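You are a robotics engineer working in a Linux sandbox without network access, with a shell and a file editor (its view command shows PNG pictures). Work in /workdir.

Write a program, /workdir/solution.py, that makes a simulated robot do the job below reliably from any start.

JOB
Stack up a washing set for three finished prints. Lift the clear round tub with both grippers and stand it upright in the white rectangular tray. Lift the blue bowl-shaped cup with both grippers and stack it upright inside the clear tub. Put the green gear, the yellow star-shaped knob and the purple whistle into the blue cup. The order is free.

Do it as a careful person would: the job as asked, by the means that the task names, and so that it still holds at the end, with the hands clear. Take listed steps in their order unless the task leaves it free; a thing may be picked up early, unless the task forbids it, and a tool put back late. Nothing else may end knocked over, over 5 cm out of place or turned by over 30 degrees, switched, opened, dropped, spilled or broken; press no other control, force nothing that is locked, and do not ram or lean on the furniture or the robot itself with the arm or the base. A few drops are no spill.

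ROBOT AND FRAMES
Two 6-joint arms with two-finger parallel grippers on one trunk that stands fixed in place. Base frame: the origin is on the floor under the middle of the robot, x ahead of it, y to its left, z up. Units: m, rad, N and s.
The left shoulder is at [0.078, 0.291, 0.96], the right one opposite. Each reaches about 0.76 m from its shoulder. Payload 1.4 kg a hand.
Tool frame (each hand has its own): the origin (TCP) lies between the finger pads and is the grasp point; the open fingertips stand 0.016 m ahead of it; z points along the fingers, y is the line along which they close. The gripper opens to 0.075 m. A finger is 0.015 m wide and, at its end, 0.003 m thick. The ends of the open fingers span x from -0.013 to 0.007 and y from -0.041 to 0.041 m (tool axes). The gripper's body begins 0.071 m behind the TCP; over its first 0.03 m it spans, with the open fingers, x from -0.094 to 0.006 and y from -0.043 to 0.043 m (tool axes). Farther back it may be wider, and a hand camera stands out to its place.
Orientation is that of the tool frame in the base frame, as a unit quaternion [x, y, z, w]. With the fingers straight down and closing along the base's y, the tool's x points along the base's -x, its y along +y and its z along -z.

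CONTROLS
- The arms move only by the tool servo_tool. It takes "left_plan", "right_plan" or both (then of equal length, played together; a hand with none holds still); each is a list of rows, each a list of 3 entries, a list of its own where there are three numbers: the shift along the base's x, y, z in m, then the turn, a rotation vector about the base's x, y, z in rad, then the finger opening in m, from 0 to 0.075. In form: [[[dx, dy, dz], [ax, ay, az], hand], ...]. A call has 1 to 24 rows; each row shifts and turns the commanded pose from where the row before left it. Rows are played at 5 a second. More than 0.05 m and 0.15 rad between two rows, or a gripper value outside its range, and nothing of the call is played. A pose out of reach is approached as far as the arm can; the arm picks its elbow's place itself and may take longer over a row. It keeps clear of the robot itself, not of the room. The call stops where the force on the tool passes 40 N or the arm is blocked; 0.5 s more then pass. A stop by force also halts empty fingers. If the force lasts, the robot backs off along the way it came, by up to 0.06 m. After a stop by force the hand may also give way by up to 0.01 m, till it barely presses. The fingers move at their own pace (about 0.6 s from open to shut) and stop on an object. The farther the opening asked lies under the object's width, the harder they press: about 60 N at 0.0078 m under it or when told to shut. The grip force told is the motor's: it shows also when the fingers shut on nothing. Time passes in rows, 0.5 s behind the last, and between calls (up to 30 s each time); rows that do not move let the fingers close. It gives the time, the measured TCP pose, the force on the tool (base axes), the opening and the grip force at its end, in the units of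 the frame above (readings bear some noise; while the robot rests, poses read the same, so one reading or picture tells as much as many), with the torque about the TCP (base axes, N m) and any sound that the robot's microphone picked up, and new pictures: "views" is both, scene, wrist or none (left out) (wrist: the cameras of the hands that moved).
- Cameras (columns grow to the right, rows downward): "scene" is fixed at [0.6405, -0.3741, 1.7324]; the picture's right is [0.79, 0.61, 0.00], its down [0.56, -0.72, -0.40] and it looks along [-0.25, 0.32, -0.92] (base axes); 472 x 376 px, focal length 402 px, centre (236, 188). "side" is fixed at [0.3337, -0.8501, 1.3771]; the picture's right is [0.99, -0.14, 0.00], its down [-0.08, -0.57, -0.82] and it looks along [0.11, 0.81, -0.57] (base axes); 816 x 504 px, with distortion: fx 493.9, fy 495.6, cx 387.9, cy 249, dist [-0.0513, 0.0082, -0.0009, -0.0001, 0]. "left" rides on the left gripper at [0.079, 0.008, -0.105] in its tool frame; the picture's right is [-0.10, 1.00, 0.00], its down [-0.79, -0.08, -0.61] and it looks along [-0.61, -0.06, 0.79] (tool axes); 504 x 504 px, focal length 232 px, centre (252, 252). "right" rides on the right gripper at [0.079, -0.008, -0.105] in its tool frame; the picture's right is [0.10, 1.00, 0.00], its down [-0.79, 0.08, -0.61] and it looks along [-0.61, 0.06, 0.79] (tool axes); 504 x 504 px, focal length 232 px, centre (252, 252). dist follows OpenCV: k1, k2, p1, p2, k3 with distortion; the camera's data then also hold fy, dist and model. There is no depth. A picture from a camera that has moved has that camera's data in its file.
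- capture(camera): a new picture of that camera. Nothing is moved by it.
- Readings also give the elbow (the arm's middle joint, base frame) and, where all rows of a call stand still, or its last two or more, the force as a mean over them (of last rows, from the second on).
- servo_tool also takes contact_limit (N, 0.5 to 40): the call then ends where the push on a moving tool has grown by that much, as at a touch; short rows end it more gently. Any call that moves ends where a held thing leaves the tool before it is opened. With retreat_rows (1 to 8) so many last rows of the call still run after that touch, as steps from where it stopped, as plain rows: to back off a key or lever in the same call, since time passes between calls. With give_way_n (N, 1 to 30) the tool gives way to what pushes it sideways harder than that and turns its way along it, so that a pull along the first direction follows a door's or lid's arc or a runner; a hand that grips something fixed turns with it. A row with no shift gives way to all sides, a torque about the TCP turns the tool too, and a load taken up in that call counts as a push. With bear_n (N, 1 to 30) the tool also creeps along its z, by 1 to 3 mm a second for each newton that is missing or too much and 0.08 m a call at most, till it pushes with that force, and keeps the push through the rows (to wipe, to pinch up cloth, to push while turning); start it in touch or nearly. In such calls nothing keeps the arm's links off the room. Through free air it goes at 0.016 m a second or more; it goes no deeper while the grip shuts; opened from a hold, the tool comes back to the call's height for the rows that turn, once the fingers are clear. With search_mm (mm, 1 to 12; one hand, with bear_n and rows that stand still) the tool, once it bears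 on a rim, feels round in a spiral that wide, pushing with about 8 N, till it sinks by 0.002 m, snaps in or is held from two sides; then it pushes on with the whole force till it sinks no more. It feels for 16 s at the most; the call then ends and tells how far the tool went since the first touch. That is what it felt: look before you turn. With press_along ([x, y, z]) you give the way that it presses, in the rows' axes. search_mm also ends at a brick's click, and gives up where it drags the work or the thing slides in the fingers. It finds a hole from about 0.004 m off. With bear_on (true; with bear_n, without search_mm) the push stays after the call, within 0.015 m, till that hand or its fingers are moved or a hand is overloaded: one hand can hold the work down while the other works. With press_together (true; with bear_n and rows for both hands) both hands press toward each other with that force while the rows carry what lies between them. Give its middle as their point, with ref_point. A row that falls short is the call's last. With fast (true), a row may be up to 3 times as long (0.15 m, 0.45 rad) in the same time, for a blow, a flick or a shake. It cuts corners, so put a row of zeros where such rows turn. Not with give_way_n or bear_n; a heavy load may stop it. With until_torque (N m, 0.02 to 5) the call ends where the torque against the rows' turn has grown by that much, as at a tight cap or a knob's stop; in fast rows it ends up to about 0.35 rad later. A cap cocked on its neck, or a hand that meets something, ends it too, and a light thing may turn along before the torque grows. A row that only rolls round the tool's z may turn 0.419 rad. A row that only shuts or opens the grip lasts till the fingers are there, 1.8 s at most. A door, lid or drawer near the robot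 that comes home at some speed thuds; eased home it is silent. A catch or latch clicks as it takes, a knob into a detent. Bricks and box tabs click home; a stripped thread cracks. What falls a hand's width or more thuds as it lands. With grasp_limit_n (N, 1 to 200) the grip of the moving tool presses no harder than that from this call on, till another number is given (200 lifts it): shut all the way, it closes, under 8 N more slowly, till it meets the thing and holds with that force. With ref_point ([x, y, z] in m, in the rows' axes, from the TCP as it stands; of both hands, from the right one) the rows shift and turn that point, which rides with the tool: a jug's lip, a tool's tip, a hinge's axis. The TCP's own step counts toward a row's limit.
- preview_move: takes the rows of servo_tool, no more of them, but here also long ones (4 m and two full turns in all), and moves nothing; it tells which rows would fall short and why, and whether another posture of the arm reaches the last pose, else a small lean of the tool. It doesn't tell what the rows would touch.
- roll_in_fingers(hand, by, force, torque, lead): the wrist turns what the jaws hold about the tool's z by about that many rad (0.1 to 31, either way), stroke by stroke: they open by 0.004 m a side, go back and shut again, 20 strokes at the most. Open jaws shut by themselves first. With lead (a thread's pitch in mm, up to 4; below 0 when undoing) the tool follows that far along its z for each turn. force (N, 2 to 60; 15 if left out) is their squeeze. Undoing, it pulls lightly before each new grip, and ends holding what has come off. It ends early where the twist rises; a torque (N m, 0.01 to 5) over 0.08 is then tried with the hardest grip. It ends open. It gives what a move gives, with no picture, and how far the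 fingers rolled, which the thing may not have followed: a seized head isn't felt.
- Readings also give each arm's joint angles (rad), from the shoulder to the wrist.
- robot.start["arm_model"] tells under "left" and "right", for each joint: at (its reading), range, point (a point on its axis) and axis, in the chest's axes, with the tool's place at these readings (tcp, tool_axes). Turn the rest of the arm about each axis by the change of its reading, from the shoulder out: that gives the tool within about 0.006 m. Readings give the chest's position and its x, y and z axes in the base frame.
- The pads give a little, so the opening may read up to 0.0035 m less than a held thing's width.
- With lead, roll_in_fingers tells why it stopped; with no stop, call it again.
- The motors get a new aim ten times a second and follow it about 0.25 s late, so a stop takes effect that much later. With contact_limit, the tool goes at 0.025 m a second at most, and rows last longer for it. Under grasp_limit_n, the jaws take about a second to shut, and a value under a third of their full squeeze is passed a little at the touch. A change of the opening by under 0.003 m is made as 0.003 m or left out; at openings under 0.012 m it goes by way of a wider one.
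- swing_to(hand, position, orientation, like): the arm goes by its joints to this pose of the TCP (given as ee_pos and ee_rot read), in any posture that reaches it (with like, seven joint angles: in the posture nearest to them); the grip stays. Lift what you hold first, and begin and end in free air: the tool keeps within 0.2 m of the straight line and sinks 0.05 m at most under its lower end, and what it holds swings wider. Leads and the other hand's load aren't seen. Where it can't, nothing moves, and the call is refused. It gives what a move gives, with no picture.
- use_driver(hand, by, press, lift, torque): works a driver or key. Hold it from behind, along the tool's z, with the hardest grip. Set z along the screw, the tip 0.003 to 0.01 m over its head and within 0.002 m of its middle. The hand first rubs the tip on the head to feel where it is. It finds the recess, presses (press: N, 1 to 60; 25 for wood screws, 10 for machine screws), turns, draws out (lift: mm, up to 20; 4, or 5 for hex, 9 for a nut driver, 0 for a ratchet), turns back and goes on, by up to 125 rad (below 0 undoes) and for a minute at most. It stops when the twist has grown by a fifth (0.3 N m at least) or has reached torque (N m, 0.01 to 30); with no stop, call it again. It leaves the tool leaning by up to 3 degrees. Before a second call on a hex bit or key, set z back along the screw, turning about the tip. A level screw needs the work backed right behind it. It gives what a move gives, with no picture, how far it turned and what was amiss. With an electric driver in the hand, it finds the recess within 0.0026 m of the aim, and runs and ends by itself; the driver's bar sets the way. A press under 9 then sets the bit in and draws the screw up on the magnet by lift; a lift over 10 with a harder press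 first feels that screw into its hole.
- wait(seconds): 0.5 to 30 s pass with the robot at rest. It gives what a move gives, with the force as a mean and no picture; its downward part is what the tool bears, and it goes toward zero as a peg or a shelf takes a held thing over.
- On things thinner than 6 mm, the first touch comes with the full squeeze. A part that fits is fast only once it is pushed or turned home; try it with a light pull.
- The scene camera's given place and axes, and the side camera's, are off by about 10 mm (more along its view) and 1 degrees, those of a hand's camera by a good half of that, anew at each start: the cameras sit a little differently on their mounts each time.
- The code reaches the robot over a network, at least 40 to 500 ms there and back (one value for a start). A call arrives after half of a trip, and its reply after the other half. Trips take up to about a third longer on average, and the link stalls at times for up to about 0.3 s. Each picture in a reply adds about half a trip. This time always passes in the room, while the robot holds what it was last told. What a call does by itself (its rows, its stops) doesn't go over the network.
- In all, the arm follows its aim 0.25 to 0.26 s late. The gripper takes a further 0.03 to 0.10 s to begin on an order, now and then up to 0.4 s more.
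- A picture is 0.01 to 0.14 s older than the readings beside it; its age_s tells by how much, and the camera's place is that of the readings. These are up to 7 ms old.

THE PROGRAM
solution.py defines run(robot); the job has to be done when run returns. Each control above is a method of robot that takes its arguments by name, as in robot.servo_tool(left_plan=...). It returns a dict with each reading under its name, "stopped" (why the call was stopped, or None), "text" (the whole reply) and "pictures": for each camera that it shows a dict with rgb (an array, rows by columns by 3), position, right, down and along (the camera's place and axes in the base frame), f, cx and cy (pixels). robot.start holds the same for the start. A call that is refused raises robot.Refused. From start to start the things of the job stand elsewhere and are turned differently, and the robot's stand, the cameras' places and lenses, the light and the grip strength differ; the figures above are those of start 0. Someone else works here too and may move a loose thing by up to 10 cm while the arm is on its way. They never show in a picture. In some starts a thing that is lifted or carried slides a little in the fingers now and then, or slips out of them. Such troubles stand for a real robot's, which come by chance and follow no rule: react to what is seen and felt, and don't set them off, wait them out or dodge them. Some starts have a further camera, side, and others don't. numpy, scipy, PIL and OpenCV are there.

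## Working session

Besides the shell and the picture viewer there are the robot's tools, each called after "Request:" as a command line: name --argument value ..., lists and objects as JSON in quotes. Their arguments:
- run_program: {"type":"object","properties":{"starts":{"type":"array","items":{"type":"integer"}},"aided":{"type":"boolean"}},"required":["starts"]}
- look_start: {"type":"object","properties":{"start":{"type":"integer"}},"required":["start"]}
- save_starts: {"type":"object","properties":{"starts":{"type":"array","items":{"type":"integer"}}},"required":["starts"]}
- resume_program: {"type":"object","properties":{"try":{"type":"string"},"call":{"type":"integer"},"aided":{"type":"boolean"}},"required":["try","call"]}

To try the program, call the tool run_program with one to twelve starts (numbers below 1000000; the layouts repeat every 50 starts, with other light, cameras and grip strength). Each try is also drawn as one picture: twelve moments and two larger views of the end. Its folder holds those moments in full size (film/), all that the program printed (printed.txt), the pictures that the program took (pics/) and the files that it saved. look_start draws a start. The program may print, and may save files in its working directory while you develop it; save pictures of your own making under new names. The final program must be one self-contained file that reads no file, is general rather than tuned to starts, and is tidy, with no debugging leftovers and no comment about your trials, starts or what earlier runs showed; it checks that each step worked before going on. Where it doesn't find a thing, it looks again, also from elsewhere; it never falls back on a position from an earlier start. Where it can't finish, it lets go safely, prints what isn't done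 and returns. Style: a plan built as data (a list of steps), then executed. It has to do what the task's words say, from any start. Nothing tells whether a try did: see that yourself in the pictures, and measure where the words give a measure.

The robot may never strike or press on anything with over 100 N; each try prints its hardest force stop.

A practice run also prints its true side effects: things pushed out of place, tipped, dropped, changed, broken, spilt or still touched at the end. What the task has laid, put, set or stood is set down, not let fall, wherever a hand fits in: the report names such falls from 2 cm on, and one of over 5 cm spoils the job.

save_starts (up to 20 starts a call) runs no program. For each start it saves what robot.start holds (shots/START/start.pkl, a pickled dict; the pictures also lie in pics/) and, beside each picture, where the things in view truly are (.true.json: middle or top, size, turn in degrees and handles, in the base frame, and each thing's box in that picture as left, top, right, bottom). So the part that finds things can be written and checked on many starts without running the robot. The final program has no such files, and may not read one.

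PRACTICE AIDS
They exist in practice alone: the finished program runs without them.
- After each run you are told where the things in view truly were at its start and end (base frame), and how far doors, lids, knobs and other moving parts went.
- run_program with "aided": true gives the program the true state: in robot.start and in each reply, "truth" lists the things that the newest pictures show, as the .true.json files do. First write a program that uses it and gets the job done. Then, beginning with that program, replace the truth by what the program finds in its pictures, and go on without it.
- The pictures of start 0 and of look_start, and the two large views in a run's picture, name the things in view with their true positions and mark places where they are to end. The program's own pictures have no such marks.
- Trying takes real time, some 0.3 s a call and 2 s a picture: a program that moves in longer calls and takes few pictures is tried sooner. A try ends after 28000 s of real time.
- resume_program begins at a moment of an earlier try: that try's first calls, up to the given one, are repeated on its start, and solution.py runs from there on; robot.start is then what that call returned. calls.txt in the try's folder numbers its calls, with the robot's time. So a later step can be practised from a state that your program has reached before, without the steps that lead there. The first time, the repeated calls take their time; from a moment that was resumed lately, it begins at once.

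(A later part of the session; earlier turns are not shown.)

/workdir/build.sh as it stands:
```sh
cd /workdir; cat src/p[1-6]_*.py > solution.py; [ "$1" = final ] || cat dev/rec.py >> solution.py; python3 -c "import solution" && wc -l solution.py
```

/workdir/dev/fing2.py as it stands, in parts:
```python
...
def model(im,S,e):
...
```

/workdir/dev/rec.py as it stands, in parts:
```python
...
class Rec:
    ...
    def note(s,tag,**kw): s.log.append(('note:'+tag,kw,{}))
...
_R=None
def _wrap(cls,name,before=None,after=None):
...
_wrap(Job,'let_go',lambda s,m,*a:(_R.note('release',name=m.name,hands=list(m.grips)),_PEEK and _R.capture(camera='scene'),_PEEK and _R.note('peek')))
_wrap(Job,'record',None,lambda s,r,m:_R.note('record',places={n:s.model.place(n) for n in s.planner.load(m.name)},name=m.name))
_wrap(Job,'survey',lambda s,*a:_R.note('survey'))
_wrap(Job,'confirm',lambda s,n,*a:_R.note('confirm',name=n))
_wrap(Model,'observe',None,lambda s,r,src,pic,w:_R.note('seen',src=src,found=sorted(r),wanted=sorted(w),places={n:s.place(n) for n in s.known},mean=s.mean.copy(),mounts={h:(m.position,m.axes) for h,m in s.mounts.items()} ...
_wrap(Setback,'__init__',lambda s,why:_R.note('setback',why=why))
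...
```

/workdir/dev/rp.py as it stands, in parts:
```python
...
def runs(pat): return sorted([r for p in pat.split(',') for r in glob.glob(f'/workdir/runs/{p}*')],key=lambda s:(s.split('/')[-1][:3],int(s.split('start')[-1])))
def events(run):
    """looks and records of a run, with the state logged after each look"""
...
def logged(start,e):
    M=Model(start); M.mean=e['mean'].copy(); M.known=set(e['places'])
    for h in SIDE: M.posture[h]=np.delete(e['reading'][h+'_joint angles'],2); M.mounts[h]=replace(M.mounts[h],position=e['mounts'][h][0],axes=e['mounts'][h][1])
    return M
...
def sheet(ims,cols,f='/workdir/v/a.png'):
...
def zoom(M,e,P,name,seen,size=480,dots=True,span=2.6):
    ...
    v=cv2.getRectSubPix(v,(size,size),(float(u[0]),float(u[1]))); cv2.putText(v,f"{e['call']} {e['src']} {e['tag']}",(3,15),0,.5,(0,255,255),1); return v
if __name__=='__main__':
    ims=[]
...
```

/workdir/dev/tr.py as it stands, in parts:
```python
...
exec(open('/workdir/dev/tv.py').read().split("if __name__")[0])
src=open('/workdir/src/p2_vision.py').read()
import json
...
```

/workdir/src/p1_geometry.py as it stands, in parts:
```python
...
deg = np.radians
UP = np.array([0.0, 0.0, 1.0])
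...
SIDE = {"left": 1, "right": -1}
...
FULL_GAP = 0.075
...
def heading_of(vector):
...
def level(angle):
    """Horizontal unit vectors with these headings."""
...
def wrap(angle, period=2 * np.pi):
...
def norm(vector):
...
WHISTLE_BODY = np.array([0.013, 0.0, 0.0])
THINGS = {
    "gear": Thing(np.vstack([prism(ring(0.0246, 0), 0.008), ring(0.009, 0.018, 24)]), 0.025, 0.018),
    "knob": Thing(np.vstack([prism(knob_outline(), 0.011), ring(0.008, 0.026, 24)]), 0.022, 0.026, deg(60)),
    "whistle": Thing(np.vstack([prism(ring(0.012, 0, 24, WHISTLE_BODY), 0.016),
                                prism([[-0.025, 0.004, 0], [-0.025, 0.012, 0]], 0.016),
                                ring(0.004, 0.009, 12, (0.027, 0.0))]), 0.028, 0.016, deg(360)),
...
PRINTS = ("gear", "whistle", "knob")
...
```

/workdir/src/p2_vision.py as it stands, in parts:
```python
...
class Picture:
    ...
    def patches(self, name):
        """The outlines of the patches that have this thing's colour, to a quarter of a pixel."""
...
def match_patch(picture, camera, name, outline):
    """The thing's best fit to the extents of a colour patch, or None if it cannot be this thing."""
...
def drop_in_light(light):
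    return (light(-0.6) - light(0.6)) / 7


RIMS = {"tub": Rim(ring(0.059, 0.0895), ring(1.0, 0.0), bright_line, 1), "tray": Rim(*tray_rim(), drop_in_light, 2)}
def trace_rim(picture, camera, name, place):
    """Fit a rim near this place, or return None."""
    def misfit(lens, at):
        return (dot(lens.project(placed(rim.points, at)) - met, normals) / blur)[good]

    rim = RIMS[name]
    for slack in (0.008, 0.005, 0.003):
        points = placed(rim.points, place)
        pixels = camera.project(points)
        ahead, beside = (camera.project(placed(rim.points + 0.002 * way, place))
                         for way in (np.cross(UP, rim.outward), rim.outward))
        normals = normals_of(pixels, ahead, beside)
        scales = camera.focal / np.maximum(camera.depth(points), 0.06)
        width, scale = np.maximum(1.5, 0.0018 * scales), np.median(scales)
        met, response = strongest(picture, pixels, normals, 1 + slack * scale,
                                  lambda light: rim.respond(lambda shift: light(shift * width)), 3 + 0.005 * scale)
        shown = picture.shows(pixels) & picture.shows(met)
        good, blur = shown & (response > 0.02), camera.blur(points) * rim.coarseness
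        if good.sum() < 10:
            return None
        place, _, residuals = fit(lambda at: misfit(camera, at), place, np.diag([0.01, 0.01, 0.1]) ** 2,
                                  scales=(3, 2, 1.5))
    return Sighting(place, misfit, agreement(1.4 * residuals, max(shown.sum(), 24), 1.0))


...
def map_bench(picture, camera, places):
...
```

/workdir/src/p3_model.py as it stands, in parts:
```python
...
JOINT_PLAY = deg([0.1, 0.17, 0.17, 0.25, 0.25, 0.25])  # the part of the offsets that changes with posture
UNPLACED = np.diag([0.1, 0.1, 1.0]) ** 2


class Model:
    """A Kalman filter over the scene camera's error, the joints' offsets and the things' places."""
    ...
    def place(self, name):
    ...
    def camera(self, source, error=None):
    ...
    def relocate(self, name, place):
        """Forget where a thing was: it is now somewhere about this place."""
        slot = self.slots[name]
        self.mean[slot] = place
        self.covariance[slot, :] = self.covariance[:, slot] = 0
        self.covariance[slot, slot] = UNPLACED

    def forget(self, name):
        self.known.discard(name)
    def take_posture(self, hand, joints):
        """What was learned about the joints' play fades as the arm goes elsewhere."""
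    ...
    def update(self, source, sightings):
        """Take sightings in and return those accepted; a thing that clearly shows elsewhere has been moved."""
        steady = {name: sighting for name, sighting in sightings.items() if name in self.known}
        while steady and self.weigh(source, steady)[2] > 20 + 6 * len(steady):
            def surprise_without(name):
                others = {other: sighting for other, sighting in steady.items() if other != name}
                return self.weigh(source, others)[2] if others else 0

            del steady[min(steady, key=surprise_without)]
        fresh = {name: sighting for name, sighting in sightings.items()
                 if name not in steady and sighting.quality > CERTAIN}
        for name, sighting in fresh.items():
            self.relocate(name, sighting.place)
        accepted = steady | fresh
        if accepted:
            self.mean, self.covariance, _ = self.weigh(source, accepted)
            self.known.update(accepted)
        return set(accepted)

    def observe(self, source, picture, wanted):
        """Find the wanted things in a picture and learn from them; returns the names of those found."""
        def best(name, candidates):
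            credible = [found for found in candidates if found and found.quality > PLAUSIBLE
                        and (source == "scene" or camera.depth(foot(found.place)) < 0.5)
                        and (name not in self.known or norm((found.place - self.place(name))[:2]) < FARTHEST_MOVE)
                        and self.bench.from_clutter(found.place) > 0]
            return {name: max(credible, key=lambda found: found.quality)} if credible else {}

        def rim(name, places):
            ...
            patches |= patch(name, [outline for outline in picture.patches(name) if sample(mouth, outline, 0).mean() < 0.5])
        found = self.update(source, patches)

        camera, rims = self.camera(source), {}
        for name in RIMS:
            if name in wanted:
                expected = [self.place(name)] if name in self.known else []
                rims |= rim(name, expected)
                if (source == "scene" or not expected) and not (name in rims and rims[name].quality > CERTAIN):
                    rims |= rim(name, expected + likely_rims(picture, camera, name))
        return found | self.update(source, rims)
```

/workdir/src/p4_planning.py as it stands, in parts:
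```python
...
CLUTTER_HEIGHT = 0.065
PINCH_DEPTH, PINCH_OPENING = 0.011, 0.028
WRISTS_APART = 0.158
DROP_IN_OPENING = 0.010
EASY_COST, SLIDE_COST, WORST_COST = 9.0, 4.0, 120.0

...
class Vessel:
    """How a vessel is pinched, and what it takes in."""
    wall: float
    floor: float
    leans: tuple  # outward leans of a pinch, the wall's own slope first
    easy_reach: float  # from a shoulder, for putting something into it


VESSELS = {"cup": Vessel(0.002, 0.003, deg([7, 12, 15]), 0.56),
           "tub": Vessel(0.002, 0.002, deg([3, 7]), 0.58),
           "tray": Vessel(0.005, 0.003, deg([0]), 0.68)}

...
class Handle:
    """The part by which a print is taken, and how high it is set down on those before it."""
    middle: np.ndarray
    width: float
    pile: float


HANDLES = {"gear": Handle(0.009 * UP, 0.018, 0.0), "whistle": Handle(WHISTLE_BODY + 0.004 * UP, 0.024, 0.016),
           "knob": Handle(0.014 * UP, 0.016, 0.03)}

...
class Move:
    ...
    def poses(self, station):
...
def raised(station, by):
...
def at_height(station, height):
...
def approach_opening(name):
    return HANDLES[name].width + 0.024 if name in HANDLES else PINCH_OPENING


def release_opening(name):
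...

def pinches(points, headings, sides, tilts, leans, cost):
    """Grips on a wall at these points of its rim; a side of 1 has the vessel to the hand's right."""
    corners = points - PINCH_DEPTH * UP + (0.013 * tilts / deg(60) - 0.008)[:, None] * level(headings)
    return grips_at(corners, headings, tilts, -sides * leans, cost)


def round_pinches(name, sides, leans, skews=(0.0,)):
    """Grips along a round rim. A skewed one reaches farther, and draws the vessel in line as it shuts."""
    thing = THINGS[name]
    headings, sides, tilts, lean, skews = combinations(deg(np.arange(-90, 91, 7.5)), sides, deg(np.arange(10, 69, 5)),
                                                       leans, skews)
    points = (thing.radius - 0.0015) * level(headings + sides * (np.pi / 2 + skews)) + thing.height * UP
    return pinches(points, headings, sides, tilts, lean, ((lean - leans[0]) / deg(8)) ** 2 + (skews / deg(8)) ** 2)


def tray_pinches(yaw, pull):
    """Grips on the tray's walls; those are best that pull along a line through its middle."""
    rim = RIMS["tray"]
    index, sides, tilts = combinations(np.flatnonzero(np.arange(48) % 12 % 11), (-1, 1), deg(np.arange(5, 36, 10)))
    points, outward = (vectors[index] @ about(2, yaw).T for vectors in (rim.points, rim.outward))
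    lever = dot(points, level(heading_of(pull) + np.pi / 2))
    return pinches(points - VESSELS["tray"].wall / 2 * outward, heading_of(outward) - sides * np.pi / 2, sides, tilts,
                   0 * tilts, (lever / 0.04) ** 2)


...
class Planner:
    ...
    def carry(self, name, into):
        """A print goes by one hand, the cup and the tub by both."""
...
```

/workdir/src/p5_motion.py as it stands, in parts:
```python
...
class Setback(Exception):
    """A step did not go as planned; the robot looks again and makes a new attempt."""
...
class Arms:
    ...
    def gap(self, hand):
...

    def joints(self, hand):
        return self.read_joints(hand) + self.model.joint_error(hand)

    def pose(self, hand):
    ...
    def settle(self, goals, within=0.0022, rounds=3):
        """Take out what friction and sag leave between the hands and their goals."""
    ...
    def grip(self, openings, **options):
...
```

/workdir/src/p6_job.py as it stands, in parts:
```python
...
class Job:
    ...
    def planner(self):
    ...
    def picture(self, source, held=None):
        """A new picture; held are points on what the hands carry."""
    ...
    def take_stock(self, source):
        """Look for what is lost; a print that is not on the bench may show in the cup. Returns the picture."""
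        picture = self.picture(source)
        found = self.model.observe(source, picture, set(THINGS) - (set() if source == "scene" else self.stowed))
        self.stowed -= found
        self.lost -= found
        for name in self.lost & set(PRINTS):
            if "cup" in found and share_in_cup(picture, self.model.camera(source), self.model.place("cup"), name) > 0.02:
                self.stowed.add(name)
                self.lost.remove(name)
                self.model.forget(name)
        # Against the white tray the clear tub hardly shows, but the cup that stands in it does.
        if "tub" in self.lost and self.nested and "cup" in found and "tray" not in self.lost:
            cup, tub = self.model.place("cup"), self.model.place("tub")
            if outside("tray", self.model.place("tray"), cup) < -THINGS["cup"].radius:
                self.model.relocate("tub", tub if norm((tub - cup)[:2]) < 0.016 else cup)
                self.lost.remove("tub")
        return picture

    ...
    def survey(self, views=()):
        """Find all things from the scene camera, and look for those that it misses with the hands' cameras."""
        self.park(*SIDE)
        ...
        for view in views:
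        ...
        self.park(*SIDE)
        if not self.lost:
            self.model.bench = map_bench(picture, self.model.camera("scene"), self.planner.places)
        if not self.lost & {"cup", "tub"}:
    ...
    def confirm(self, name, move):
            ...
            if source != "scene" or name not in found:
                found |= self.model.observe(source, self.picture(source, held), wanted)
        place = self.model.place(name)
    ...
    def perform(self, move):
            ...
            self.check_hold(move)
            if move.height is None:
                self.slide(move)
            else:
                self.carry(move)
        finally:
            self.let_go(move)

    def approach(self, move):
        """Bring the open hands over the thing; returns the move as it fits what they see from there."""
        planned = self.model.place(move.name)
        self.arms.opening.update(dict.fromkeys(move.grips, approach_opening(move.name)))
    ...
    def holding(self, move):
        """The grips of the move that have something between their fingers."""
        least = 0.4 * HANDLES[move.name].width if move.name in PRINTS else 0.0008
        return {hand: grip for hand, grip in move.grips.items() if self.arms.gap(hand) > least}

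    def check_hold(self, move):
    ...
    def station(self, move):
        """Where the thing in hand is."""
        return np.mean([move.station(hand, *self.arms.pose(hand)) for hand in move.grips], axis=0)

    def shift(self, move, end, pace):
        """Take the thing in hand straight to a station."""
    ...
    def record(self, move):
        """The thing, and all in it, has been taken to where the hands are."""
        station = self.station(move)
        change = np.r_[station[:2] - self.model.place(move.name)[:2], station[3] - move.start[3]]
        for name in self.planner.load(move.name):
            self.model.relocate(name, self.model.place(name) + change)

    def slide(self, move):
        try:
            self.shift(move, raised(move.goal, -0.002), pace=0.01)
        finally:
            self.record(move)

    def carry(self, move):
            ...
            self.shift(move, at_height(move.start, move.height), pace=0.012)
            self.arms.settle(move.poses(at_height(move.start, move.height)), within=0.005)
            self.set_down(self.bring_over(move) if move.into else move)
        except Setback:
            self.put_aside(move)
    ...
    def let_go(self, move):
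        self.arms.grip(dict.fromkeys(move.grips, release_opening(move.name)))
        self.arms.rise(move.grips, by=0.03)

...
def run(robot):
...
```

```bash
cd /workdir && python3 - <<'E'
import re
def sub(f,a,b,n=1):
    s=open(f).read(); assert s.count(a)>=1,(f,a); open(f,'w').write(s.replace(a,b) if n==0 else s.replace(a,b,n))
P4='src/p4_planning.py'; P6='src/p6_job.py'; P3='src/p3_model.py'; P5='src/p5_motion.py'
sub(P4,"PINCH_DEPTH, PINCH_OPENING = 0.011, 0.028","PINCH_OPENING, DROP_IN_OPENING = 0.028, 0.010")
sub(P4,"DROP_IN_OPENING = 0.010\nEASY","EASY")
sub(P4,"""    floor: float
    leans""","""    floor: float
    pinch_depth: float
    leans""")
sub(P4,"""Vessel(0.002, 0.003, deg([7, 12, 15]), 0.56)""","""Vessel(0.002, 0.003, 0.011, deg([7, 12, 15]), 0.56)""")
sub(P4,"""Vessel(0.002, 0.002, deg([3, 7]), 0.58)""","""Vessel(0.002, 0.002, 0.017, deg([3, 7]), 0.58)""")
sub(P4,"""Vessel(0.005, 0.003, deg([0]), 0.68)""","""Vessel(0.005, 0.003, 0.013, deg([0]), 0.68)""")
sub(P4,"""    width: float
    pile: float
""","""    width: float
    opening: float  # on the way down, so that the fingertips cannot pass what lies below the handle
    pile: float
""")
sub(P4,"""HANDLES = {"gear": Handle(0.009 * UP, 0.018, 0.0), "whistle": Handle(WHISTLE_BODY + 0.004 * UP, 0.024, 0.016),
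           "knob": Handle(0.014 * UP, 0.016, 0.03)}""","""HANDLES = {"gear": Handle(0.009 * UP, 0.018, 0.04, 0.0),
           "whistle": Handle(WHISTLE_BODY + 0.004 * UP, 0.024, 0.048, 0.016),
           "knob": Handle(0.015 * UP, 0.016, 0.033, 0.03)}""")
sub(P4,"return HANDLES[name].width + 0.024 if name in HANDLES else PINCH_OPENING","return HANDLES[name].opening if name in HANDLES else PINCH_OPENING")
sub(P4,"def pinches(points, headings,","def pinches(name, points, headings,")
sub(P4,"""    corners = points - PINCH_DEPTH * UP + (0.013 * tilts / deg(60) - 0.008)[:, None] * level(headings)
""","""    corners = points + VESSELS[name].pinch_depth * ((tilts / deg(51) - 0.73)[:, None] * level(headings) - UP)
""")
sub(P4,"return pinches(points, headings, sides, tilts, lean, ((lean","return pinches(name, points, headings, sides, tilts, lean, ((lean")
sub(P4,"""return pinches(points - VESSELS["tray"].wall / 2 * outward, heading_of(outward) - sides * np.pi / 2, sides, tilts,
                   0 * tilts,""","""return pinches("tray", points - VESSELS["tray"].wall / 2 * outward, heading_of(outward) - sides * np.pi / 2, sides,
                   tilts, 0 * tilts,""")
sub(P3,"""        self.covariance[slot, slot] = UNPLACED
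""","""        self.covariance[slot, slot] = UNPLACED
        self.known.add(name)
""")
sub(P3,"""            self.known.update(accepted)
""","")
sub(P3,'''    def observe(self, source, picture, wanted):
        """Find the wanted things in a picture and learn from them; returns the names of those found."""''','''    def observe(self, source, picture, wanted, sought):
        """Find the wanted things in a picture and learn from them; returns the names of those found.

        A rim is only traced where it is expected, unless it is among those sought.
        """''')
sub(P3,"""if (source == "scene" or not expected) and not""","""if name in sought and not""")
sub(P5,"""    def joints(self, hand):""","""    def squeezes(self, hand):
        return self.reading[hand + "_grasp_force"] > 3

    def joints(self, hand):""")
sub(P6,"""        found = self.model.observe(source, picture, set(THINGS) - (set() if source == "scene" else self.stowed))
        self.stowed -= found
        self.lost -= found
""","""        found = self.model.observe(source, picture, set(THINGS) - self.stowed, self.lost)
        self.lost -= found
        if "cup" in found and source == "scene":
            self.stowed -= self.model.observe(source, picture, self.stowed, ())
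""")
sub(P6,"""        if not self.lost:
            self.model.bench =""","""        for name in self.lost:
            self.model.forget(name)
        if not self.lost:
            self.model.bench =""")
sub(P6,"self.picture(source, held), wanted)","self.picture(source, held), wanted, {name} - found)")
sub(P6,"""        return {hand: grip for hand, grip in move.grips.items() if self.arms.gap(hand) > least}""",
"""        return {hand: grip for hand, grip in move.grips.items()
                if self.arms.squeezes(hand) and self.arms.gap(hand) > least}""")
sub(P6,"for hand in move.grips], axis=0)","for hand in self.holding(move)], axis=0)")
sub(P6,'''        """The thing, and all in it, has been taken to where the hands are."""
        station = self.station(move)
        change = np.r_[station[:2] - self.model.place(move.name)[:2], station[3] - move.start[3]]
        for name in self.planner.load(move.name):
            self.model.relocate(name, self.model.place(name) + change)

    def slide(self, move):
        try:
            self.shift(move, raised(move.goal, -0.002), pace=0.01)
        finally:
            self.record(move)
''','''        """A vessel, and all in it, now stands where it is held; whatever else was moved has to be found anew."""
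        load, start = self.planner.load(move.name), self.model.place(move.name) * [1, 1, 0]
        for name in load:
            if self.holding(move) and move.name in VESSELS:
                self.model.relocate(name, self.model.place(name) + self.station(move)[[0, 1, 3]] - start)
            else:
                self.model.forget(name)
''')
sub(P6,"""            if move.height is None:
                self.slide(move)
            else:
                self.carry(move)
        finally:
            self.let_go(move)""","""            if move.height is None:
                self.shift(move, raised(move.goal, -0.002), pace=0.01)
            else:
                self.carry(move)
        finally:
            self.record(move)
            self.let_go(move)""")
sub(P6,"""            raise
        finally:
            self.record(move)
            if move.name in PRINTS:
                self.model.forget(move.name)
""","""            raise
""")
sub(P6,"""            self.arms.settle(move.poses(at_height(move.start, move.height)), within=0.005)
""","""            self.arms.settle(move.poses(at_height(move.start, move.height)), within=0.005)
            self.check_hold(move)
""")
sub(P6,"""        self.arms.grip(dict.fromkeys(move.grips, release_opening(move.name)))
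""","""        self.arms.grip({hand: np.clip(self.arms.gap(hand) + 0.006, release_opening(move.name), FULL_GAP)
                        for hand in move.grips})
""")
s=open('dev/rec.py').read()
s=s.replace("lambda s,r,src,pic,w:_R.note('seen',src=src,found=sorted(r),wanted=sorted(w),","lambda s,r,src,pic,w,so:_R.note('seen',src=src,found=sorted(r),wanted=sorted(w),sought=sorted(so),")
s=s.replace("_wrap(Job,'record',None,lambda s,r,m:_R.note('record',places={n:s.model.place(n) for n in s.planner.load(m.name)},name=m.name))",
"_wrap(Job,'record',lambda s,m:setattr(s,'_ld',s.planner.load(m.name)),lambda s,r,m:_R.note('record',places={n:s.model.place(n) for n in s._ld if n in s.model.known},forgot=[n for n in s._ld if n not in s.model.known],name=m.name))")
open('dev/rec.py','w').write(s)
E
sh build.sh; sed -n '/def perform/,/def holds/p' src/p6_job.py
```

```text
1584 solution.py
    def perform(self, move):
        if move is None:
            raise Setback("no way within the arms' reach is free")
        move = self.approach(move)
        if move.name == "tray" and self.tray_home is None:
            self.tray_home = self.model.place("tray")
        try:
            self.arms.line(move.poses(move.start), pace=0.012)
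            self.arms.settle(move.poses(move.start))
            self.arms.grip(dict.fromkeys(move.grips, 0.0), grasp_limit_n=SQUEEZE[move.name])
            self.check_hold(move)
            if move.height is None:
                self.shift(move, raised(move.goal, -0.002), pace=0.01)
            else:
                self.carry(move)
        finally:
            self.record(move)
            self.let_go(move)

    def approach(self, move):
        """Bring the open hands over the thing; returns the move as it fits what they see from there."""
        planned = self.model.place(move.name)
        self.arms.opening.update(dict.fromkeys(move.grips, approach_opening(move.name)))
        self.arms.travel(move.poses(raised(move.start, HOVER)))
        self.confirm(move.name, move)
        change = self.model.place(move.name) - planned
        change[2] = wrap(change[2], THINGS[move.name].period) if THINGS[move.name].period >= np.pi else 0
        if norm(change[:2]) > 0.02 or abs(change[2]) > deg(15):
            raise Setback(f"the {move.name} has moved")
        move = replace(move, start=move.start + np.insert(change, 2, 0))
        self.arms.line(move.poses(raised(move.start, 0.6 * HOVER)), pace=0.01)
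        return move

    def holding(self, move):
        """The grips of the move that have something between their fingers."""
        least = 0.4 * HANDLES[move.name].width if move.name in PRINTS else 0.0008
        return {hand: grip for hand, grip in move.grips.items()
                if self.arms.squeezes(hand) and self.arms.gap(hand) > least}

    def check_hold(self, move):
        if len(self.holding(move)) < len(move.grips):
            raise Setback(f"the {move.name} is not held")

    def station(self, move):
        """Where the thing in hand is."""
        return np.mean([move.station(hand, *self.arms.pose(hand)) for hand in self.holding(move)], axis=0)

    def shift(self, move, end, pace):
        """Take the thing in hand straight to a station."""
        def way(grip):
            return lambda t: grip.at(start + t[:, None] * (end - start))

        start = self.station(move)
        self.arms.trace({hand: way(grip) for hand, grip in move.grips.items()}, pace)
        self.check_hold(move)

    def record(self, move):
        """A vessel, and all in it, now stands where it is held; whatever else was moved has to be found anew."""
        load, start = self.planner.load(move.name), self.model.place(move.name) * [1, 1, 0]
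        for name in load:
            if self.holding(move) and move.name in VESSELS:
                self.model.relocate(name, self.model.place(name) + self.station(move)[[0, 1, 3]] - start)
            else:
                self.model.forget(name)

    def carry(self, move):
        try:
            self.shift(move, at_height(move.start, move.height), pace=0.012)
            self.arms.settle(move.poses(at_height(move.start, move.height)), within=0.005)
            self.check_hold(move)
            self.set_down(self.bring_over(move) if move.into else move)
        except Setback:
            self.put_aside(move)
            raise

    def bring_over(self, move):
        """Carry the thing over its vessel; returns the move as it fits what the hands see from there."""
        for _ in range(3):
            planned = self.model.place(move.into)
            self.shift(move, at_height(move.goal, move.height), pace=0.018)
            self.confirm(move.into, move)
            change = (self.model.place(move.into) - planned)[:2]
            if norm(change) < 0.015:
                return replace(move, goal=move.goal + [*change, 0, 0])
            move = self.planner.onward(move, self.station(move), move.into)
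            if move is None:
                break
        raise Setback("its vessel has moved")

    def set_down(self, move):
        over, down = at_height(move.goal, move.height - 0.005), raised(move.goal, -0.002)
        self.shift(move, over, pace=0.012)
        self.arms.settle(move.poses(over))
        self.shift(move, down, pace=0.01)
        self.arms.settle(move.poses(down), within=0.004, rounds=1)
        if self.station(move)[2] > down[2] + 0.02:
            raise Setback(f"the {move.name} met something on its way down")

    def put_aside(self, move):
        """Set what is still held down on a free spot of the bench."""
        holding = self.holding(move)
        if holding:
            for hand in set(move.grips) - set(holding):
                self.arms.rise([hand], by=0.05)
                self.park(hand)
            move = replace(move, grips=holding)
            self.shift(move, at_height(self.station(move), move.height), pace=0.012)
            aside = self.planner.onward(move, self.station(move), None)
            self.set_down(aside or replace(move, goal=move.start))

    def let_go(self, move):
        self.arms.grip({hand: np.clip(self.arms.gap(hand) + 0.006, release_opening(move.name), FULL_GAP)
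                        for hand in move.grips})
        self.arms.rise(move.grips, by=0.03)

    # -- what is done

    def holds(self, name, into):
```

```bash
cd /workdir && python3 - <<'E'
def sub(f,a,b,n=1):
    s=open(f).read(); assert s.count(a)>=1,(f,a); open(f,'w').write(s.replace(a,b,n))
P6='src/p6_job.py'
sub(P6,"""within=0.005)
            self.check_hold(move)
""","""within=0.005)
""")
sub(P6,"""        return np.mean([move.station(hand, *self.arms.pose(hand)) for hand in self.holding(move)], axis=0)""",
"""        if not self.holding(move):
            raise Setback(f"the {move.name} has slipped out")
        return np.mean([move.station(hand, *self.arms.pose(hand)) for hand in self.holding(move)], axis=0)""")
E
sh build.sh
cat > dev/replay.py <<'E'
import sys
_a=sys.argv; sys.argv=_a[:1]
exec(open('/workdir/dev/rp.py').read().split("if __name__")[0])
sys.argv=_a
def replay(run,each=None):
    start,E=events(run); M=Model(start); first=None; out=[]
    for e in E:
        if e['kind']=='record':
            for n,p in e['places'].items(): M.relocate(n,p)
            for n in e.get('forgot',[e['name']] if e['name'] in PRINTS else []): M.forget(n)
            continue
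        for h in SIDE:
            M.take_posture(h,np.delete(e['reading'][h+'_joint angles'],2)); M.mounts[h]=replace(M.mounts[h],position=e['mounts'][h][0],axes=e['mounts'][h][1])
        P=picture(e); tg=e['tag'].split()[1:]
        sought=e.get('sought',tg or ([n for n in THINGS if n not in M.known] if e['src']!='scene' else list(THINGS)))
        if each: each(M,e,P)
        f=M.observe(e['src'],P,set(e['wanted']),set(sought))
        if e['src']=='scene' and first is None: first=P
        elif e['src']=='scene' and not tg and len(e['wanted'])>2 and set(e['wanted'])-set(PRINTS)<=f: M.bench=map_bench(P,M.camera('scene'),{n:M.place(n) for n in M.known})
        out.append((e,f,{n:M.place(n) for n in f}))
    return out
def one(run):
    s=[];st={}
    for e,f,pl in replay(run):
        tg=e['tag'].split()[1:]
        for n in f:
            if n in e['truth']:
                d=norm(pl[n][:2]-e['truth'][n]['centre'][:2])*1000
                if d>16 and e['call']>16: s.append(f"{e['call']}{e['src'][0]}:{n}+{d:.0f}")
        want=tg or ([n for n in('cup','tub','tray')if n in e['wanted']] if e['src']=='scene' else [])
        for n in want:
            k=(n,'survey' if not tg else 'sc' if e['src']=='scene' else 'wrist'); st.setdefault(k,[0,0]); st[k][1]+=1; st[k][0]+=n in f
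            if n not in f: s.append(f"{e['call']}{e['src'][0]}:-{n}")
    return run[-11:],s,st
if __name__=='__main__':
    from multiprocessing import Pool
    tot={}
    for r,s,st in Pool(2).imap(one,runs(sys.argv[1])):
        print(r,*s[:30])
        for k,v in st.items(): tot[k]=np.add(tot.get(k,0),v)
    print(*[f"{k[0]}/{k[1]} {v[0]}/{v[1]};" for k,v in sorted(tot.items())])
E
export OMP_NUM_THREADS=1 OPENBLAS_NUM_THREADS=1; time python3 dev/replay.py 011,013_start1,013_start2,013_start3,013_start4,013_start5,013_start6
```

```text
1585 solution.py
011_start12 149l:-tub 150r:-tub 159l:-tray 174s:-cup 174s:-tub 192r:-tray 203s:-cup 203s:-tub 205r:tray+17 214l:tray+17 217r:tray+19 220r:tray+18 225s:tray+18 225s:-cup 225s:-tub 227r:tray+18 236l:tray+18 239r:tray+20 242r:tray+19 247s:tray+19 247s:-cup 247s:-tub 249r:tray+19 258l:tray+19 261r:tray+20 264r:tray+20 269s:tray+20 269s:-cup 269s:-tub 271r:tray+20
/013_start1 136r:-tub 194l:-tub 203l:-tray 217s:-tub 230s:-tub
/013_start2 102r:-tub 149l:-tray 150r:tray+17 163s:tray+21 163s:-tub
/013_start3 142l:-tub 150l:-tray 151r:-tray 164s:-tub
/013_start4 5s:-tray 149l:-tub 171s:-tub 187s:-tub
/013_start5 176s:-tub 179r:tub+17 191s:-tub
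/013_start6 133l:-tub 134r:-tub 144l:-tray 157s:-tub
cup/survey 75/86; cup/wrist 47/47; gear/wrist 8/8; knob/wrist 7/7; tray/sc 4/4; tray/survey 85/86; tray/wrist 15/22; tub/sc 3/3; tub/survey 66/86; tub/wrist 26/35; whistle/wrist 7/7;
real	0m22.552s
user	0m40.153s
sys	0m0.565s
```

```bash
cd /workdir && python3 dev/show.py 011 2 | sed -n '/carry cup/,$p' | head -40;  python3 dev/rp.py 011:tub:174n:149:150 013_start1:tub:136:194 013_start3:tray:150:151 013_start2:tray:149:150:163 013_start6:tub:133:134
```

```text
110 198s carry cup [0.513 0.067]->[ 0.524 -0.077] z18 T30 ['l h-45 t35 l-7', 'r h-30 t20 l12'] c9.4
112    confirm cup
113        left cup[-3 -2] MISS tray tub
114        right cup[-4 -2] tra[-5  5] tub[-4 -3] 
120    confirm tub
121        left tra[-5  4] tub[-4 -3] 
122        right tub[-5 -4] MISS tray
128      release at [0.526, -0.073, 0.798] foot 16 tilt 2 gap [0.0043, 0.0035]
133        scene cup[-5 -4] tra[-6  4] tub[-5 -5] 
133 237s slide tray [ 0.522 -0.388]->[ 0.5  -0.31] z0 T0 ['r h37 t15 l0'] c0.0
135    confirm tray
136        right cup[-5 -3] tra[-9 -7] MISS tub
141      release at [0.509, -0.307, 0.77] foot 0 tilt 0 gap [0.0025]
146        scene cup[-5 -3] tra[-4  2] tub[-5 -5] 
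146 259s carry tub [ 0.518 -0.076]->[ 0.484 -0.277] z3 T0 ['l h-30 t60 l-7', 'r h-15 t20 l3'] c3.4
148    confirm tub
149        left tra[-5  1] tub[-4 -5] MISS cup
150        right cup[-3 -3] tra[-5  0] tub[-4 -4] 
158    confirm tray
159        left  MISS tray
160        right  MISS tray
161        scene tra[-4  0] 
168      release at [0.489, -0.273, 0.8] foot 4 tilt 1 gap [0.0025, 0.0045]
174        scene cup[-3 -4] tra[-4  1] MISS tub
176        right cup[-4 -5] tra[-9 -6] MISS tub
179        left  MISS cup tray tub
182        left  MISS cup tray tub
185        left cup[-4 -5] MISS tray tub
188        right cup[-5 -6] tra[-10  -9] tub[-8 -8] 
189 328s slide tray [ 0.499 -0.316]->[ 0.519 -0.399] z0 T0 ['r h36 t25 l0'] c0.2
191    confirm tray
192        right cup[-4 -5] MISS tray tub
193        scene cup[-4 -5] tra[-4  3] MISS tub
198      release at [0.521, -0.384, 0.77] foot 0 tilt 0 gap [0.0022]
203        scene cup[-4 -5] tra[-6  4] MISS tub
205        right cup[-5 -8] tra[-9 -8] MISS tub
208        left  MISS cup tray tub
211        left  MISS cup tray tub
214        left cup[-5 -8] MISS tray tub
217        right cup[-6 -9] tra[-12 -10] MISS tub
```

View /workdir/v/a.png

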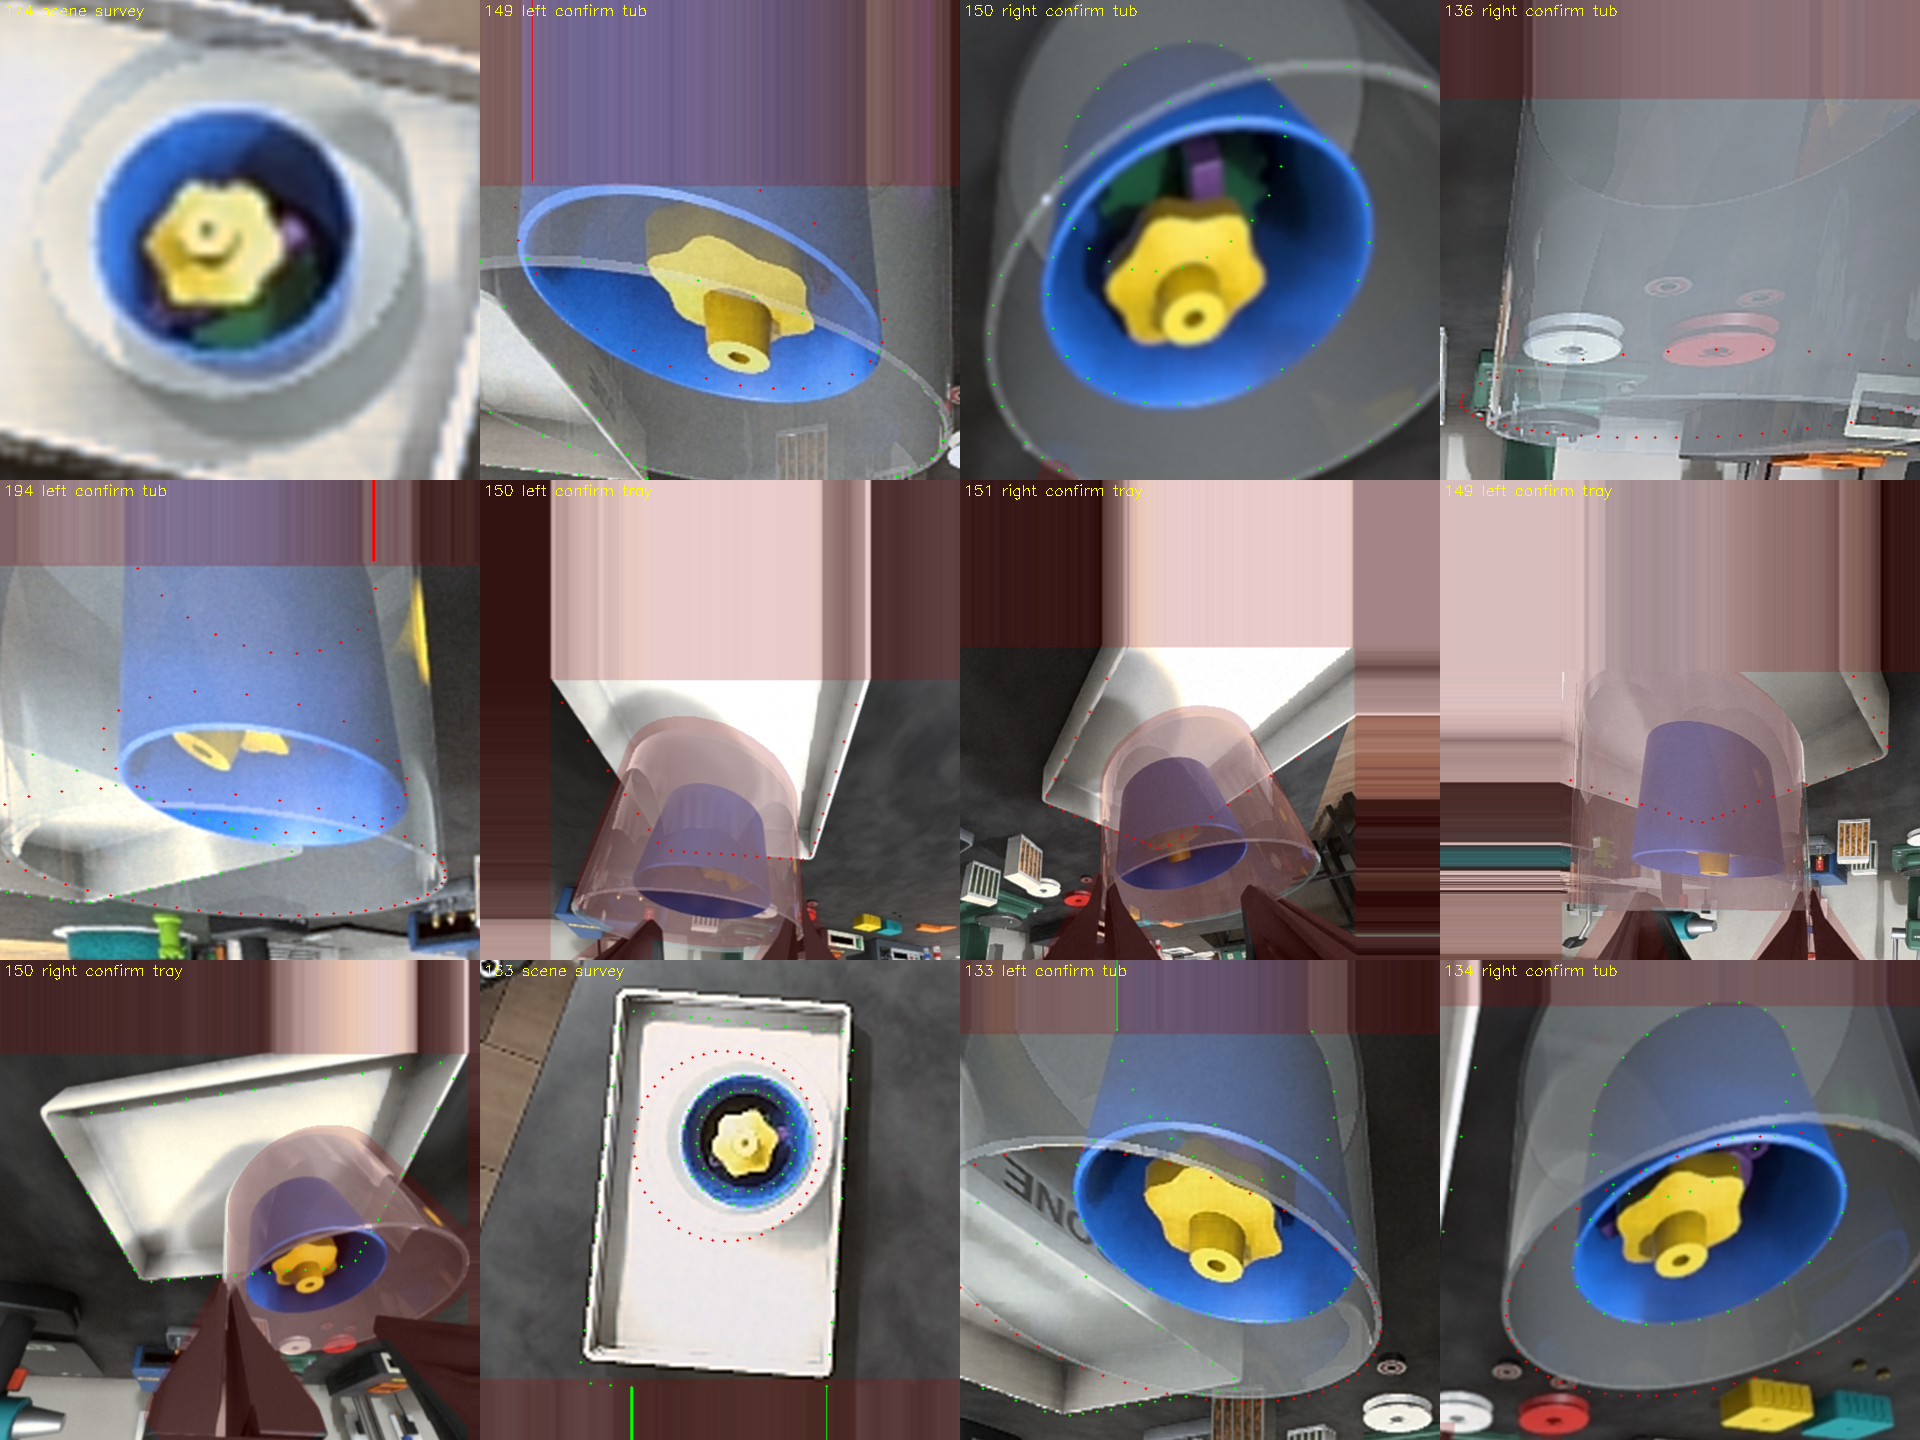

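```bash
cd /workdir && cat > dev/tw.py <<'E'
import sys
_a=sys.argv; sys.argv=_a[:1]
exec(open('/workdir/dev/rp.py').read().split("if __name__")[0])
ims=[]
for run in runs(_a[1]):
    start,E=events(run); k=0
    for e in E:
        if e['kind']!='seen' or 'tray' not in e['found']: continue
        if (e['src']=='scene' and e['call'] in range(14,19)) or (e['tag']=='confirm tray' and e['src']!='scene' and k<1):
            k+=e['src']!='scene'
            M=logged(start,e); P=picture(e); ims.append(zoom(M,e,P,'tray',e['found'],size=320,span=2.2))
sheet(ims[:18],6)
E
python3 dev/tw.py 011,013
```

```text
(no output)
```

View /workdir/v/a.png

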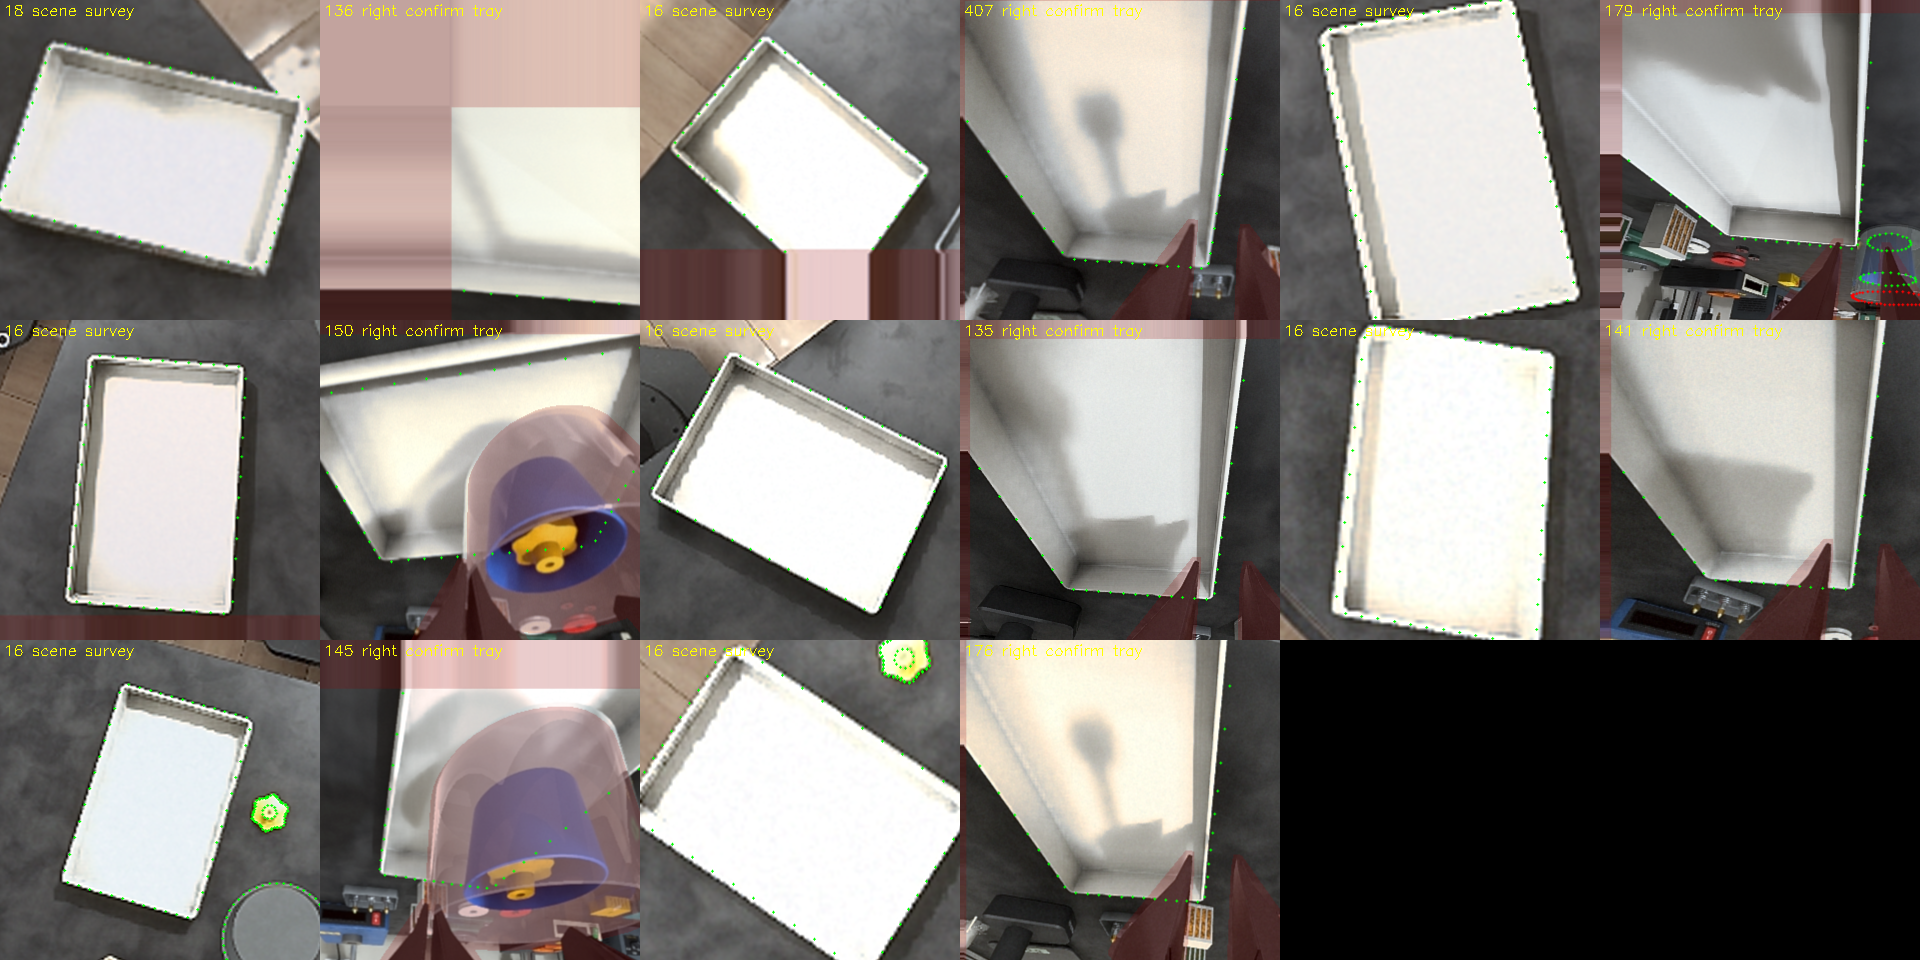

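```bash
cd /workdir && python3 - <<'E'
def sub(f,a,b,n=1):
    s=open(f).read(); assert s.count(a)>=1,(f,a); open(f,'w').write(s.replace(a,b,n))
P2='src/p2_vision.py';P3='src/p3_model.py'
sub(P2,"for slack in (0.008, 0.005, 0.003):","for slack in (0.008 * rim.coarseness, 0.005, 0.003):")
sub(P2,"return (light(-0.6) - light(0.6)) / 7","return (light(-0.6) - light(0.6) - 0.1) / 7")
sub(P3,"UNPLACED = np.diag([0.1, 0.1, 1.0]) ** 2\n","UNPLACED = np.diag([0.1, 0.1, 1.0]) ** 2\nCREEP = np.diag([0.001, 0.001, 0.01]) ** 2  # between two sightings, so that an old view never outweighs a new one\n")
sub(P3,"""        steady = {name: sighting for name, sighting in sightings.items() if name in self.known}
""","""        steady = {name: sighting for name, sighting in sightings.items() if name in self.known}
        for name in steady:
            self.covariance[self.slots[name], self.slots[name]] += CREEP
""")
s=open('dev/replay.py').read()
s=s.replace("out.append((e,f,{n:M.place(n) for n in f}))","""for n in tg:
            if n in f and e['src']!='scene':
                c=M.camera(e['src']); p=M.place(n)
                S=[trace_rim(P,c,n,p)] if n in RIMS else [match_patch(P,c,n,o) for o in P.patches(n)]
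                S=[x for x in S if x and norm((x.place-p)[:2])<.03]
                if S: d=max(S,key=lambda x:x.quality).place-p; DIS.append((n,1000*(norm(d[:2])+(abs(wrap(d[2],np.pi))*.1 if n=='tray' else 0)),run[-7:],e['call']))
        out.append((e,f,{n:M.place(n) for n in f}))""")
s=s.replace("def replay(","DIS=[]\nexec(os.environ.get('X',''))\ndef replay(").replace("return run[-11:],s,st","return run[-11:],s,st,[DIS.pop() for _ in list(DIS)]").replace("for r,s,st in","D=[]\n    for r,s,st,d in").replace("print(r,*s[:30])","D+=d; os.environ.get('Q') or print(r,*s[:30])")
s+="""    print(*[f"{n} {np.mean([d[1] for d in D if d[0]==n]):.1f}/{np.max([d[1] for d in D if d[0]==n]):.1f}" for n in THINGS if any(d[0]==n for d in D)])
"""
open('dev/replay.py','w').write(s)
E
export OMP_NUM_THREADS=1 OPENBLAS_NUM_THREADS=1; R=013_start1,013_start2,013_start3,013_start4,013_start5,013_start6; python3 dev/replay.py $R; for x in "CREEP=CREEP*0" "CREEP=CREEP*4"; do Q=1 X=$x python3 dev/replay.py $R; done
```

```text
/013_start1 136r:-tub 203l:-tray 217s:-tub 220r:-tray 230s:-tub
/013_start2 140l:-tub 141r:-tub 149l:-tray 150r:tray+19 163s:-tub
/013_start3 142l:-tub 150l:-tray 151r:-tray 164s:-tub
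/013_start4 5s:-tray 106s:-tray 132s:-tray 149l:-tub 157l:-tray 171s:-tub 187s:-tub
/013_start5 105r:-tub 176s:-tub 179r:tub+16 191s:-tub
/013_start6 133l:-tub 134r:-tub 144l:-tray 157s:-tub
cup/survey 66/66; cup/wrist 41/41; gear/wrist 7/7; knob/wrist 6/6; tray/sc 2/2; tray/survey 63/66; tray/wrist 11/18; tub/sc 3/3; tub/survey 57/66; tub/wrist 22/30; whistle/wrist 6/6;
gear 0.1/0.1 knob 0.2/0.3 whistle 0.1/0.3 cup 0.2/1.1 tub 0.7/4.4 tray 2.6/8.7
cup/survey 66/66; cup/wrist 41/41; gear/wrist 7/7; knob/wrist 6/6; tray/sc 2/2; tray/survey 65/66; tray/wrist 11/18; tub/sc 3/3; tub/survey 57/66; tub/wrist 22/30; whistle/wrist 6/6;
gear 0.2/0.3 knob 0.2/0.6 whistle 0.5/0.8 cup 0.2/1.1 tub 0.5/3.2 tray 1.7/7.0
cup/survey 66/66; cup/wrist 41/41; gear/wrist 7/7; knob/wrist 6/6; tray/sc 2/2; tray/survey 65/66; tray/wrist 12/18; tub/sc 3/3; tub/survey 57/66; tub/wrist 20/30; whistle/wrist 6/6;
gear 0.0/0.1 knob 0.1/0.2 whistle 0.1/0.1 cup 0.1/0.5 tub 0.8/4.2 tray 5.0/36.5
```

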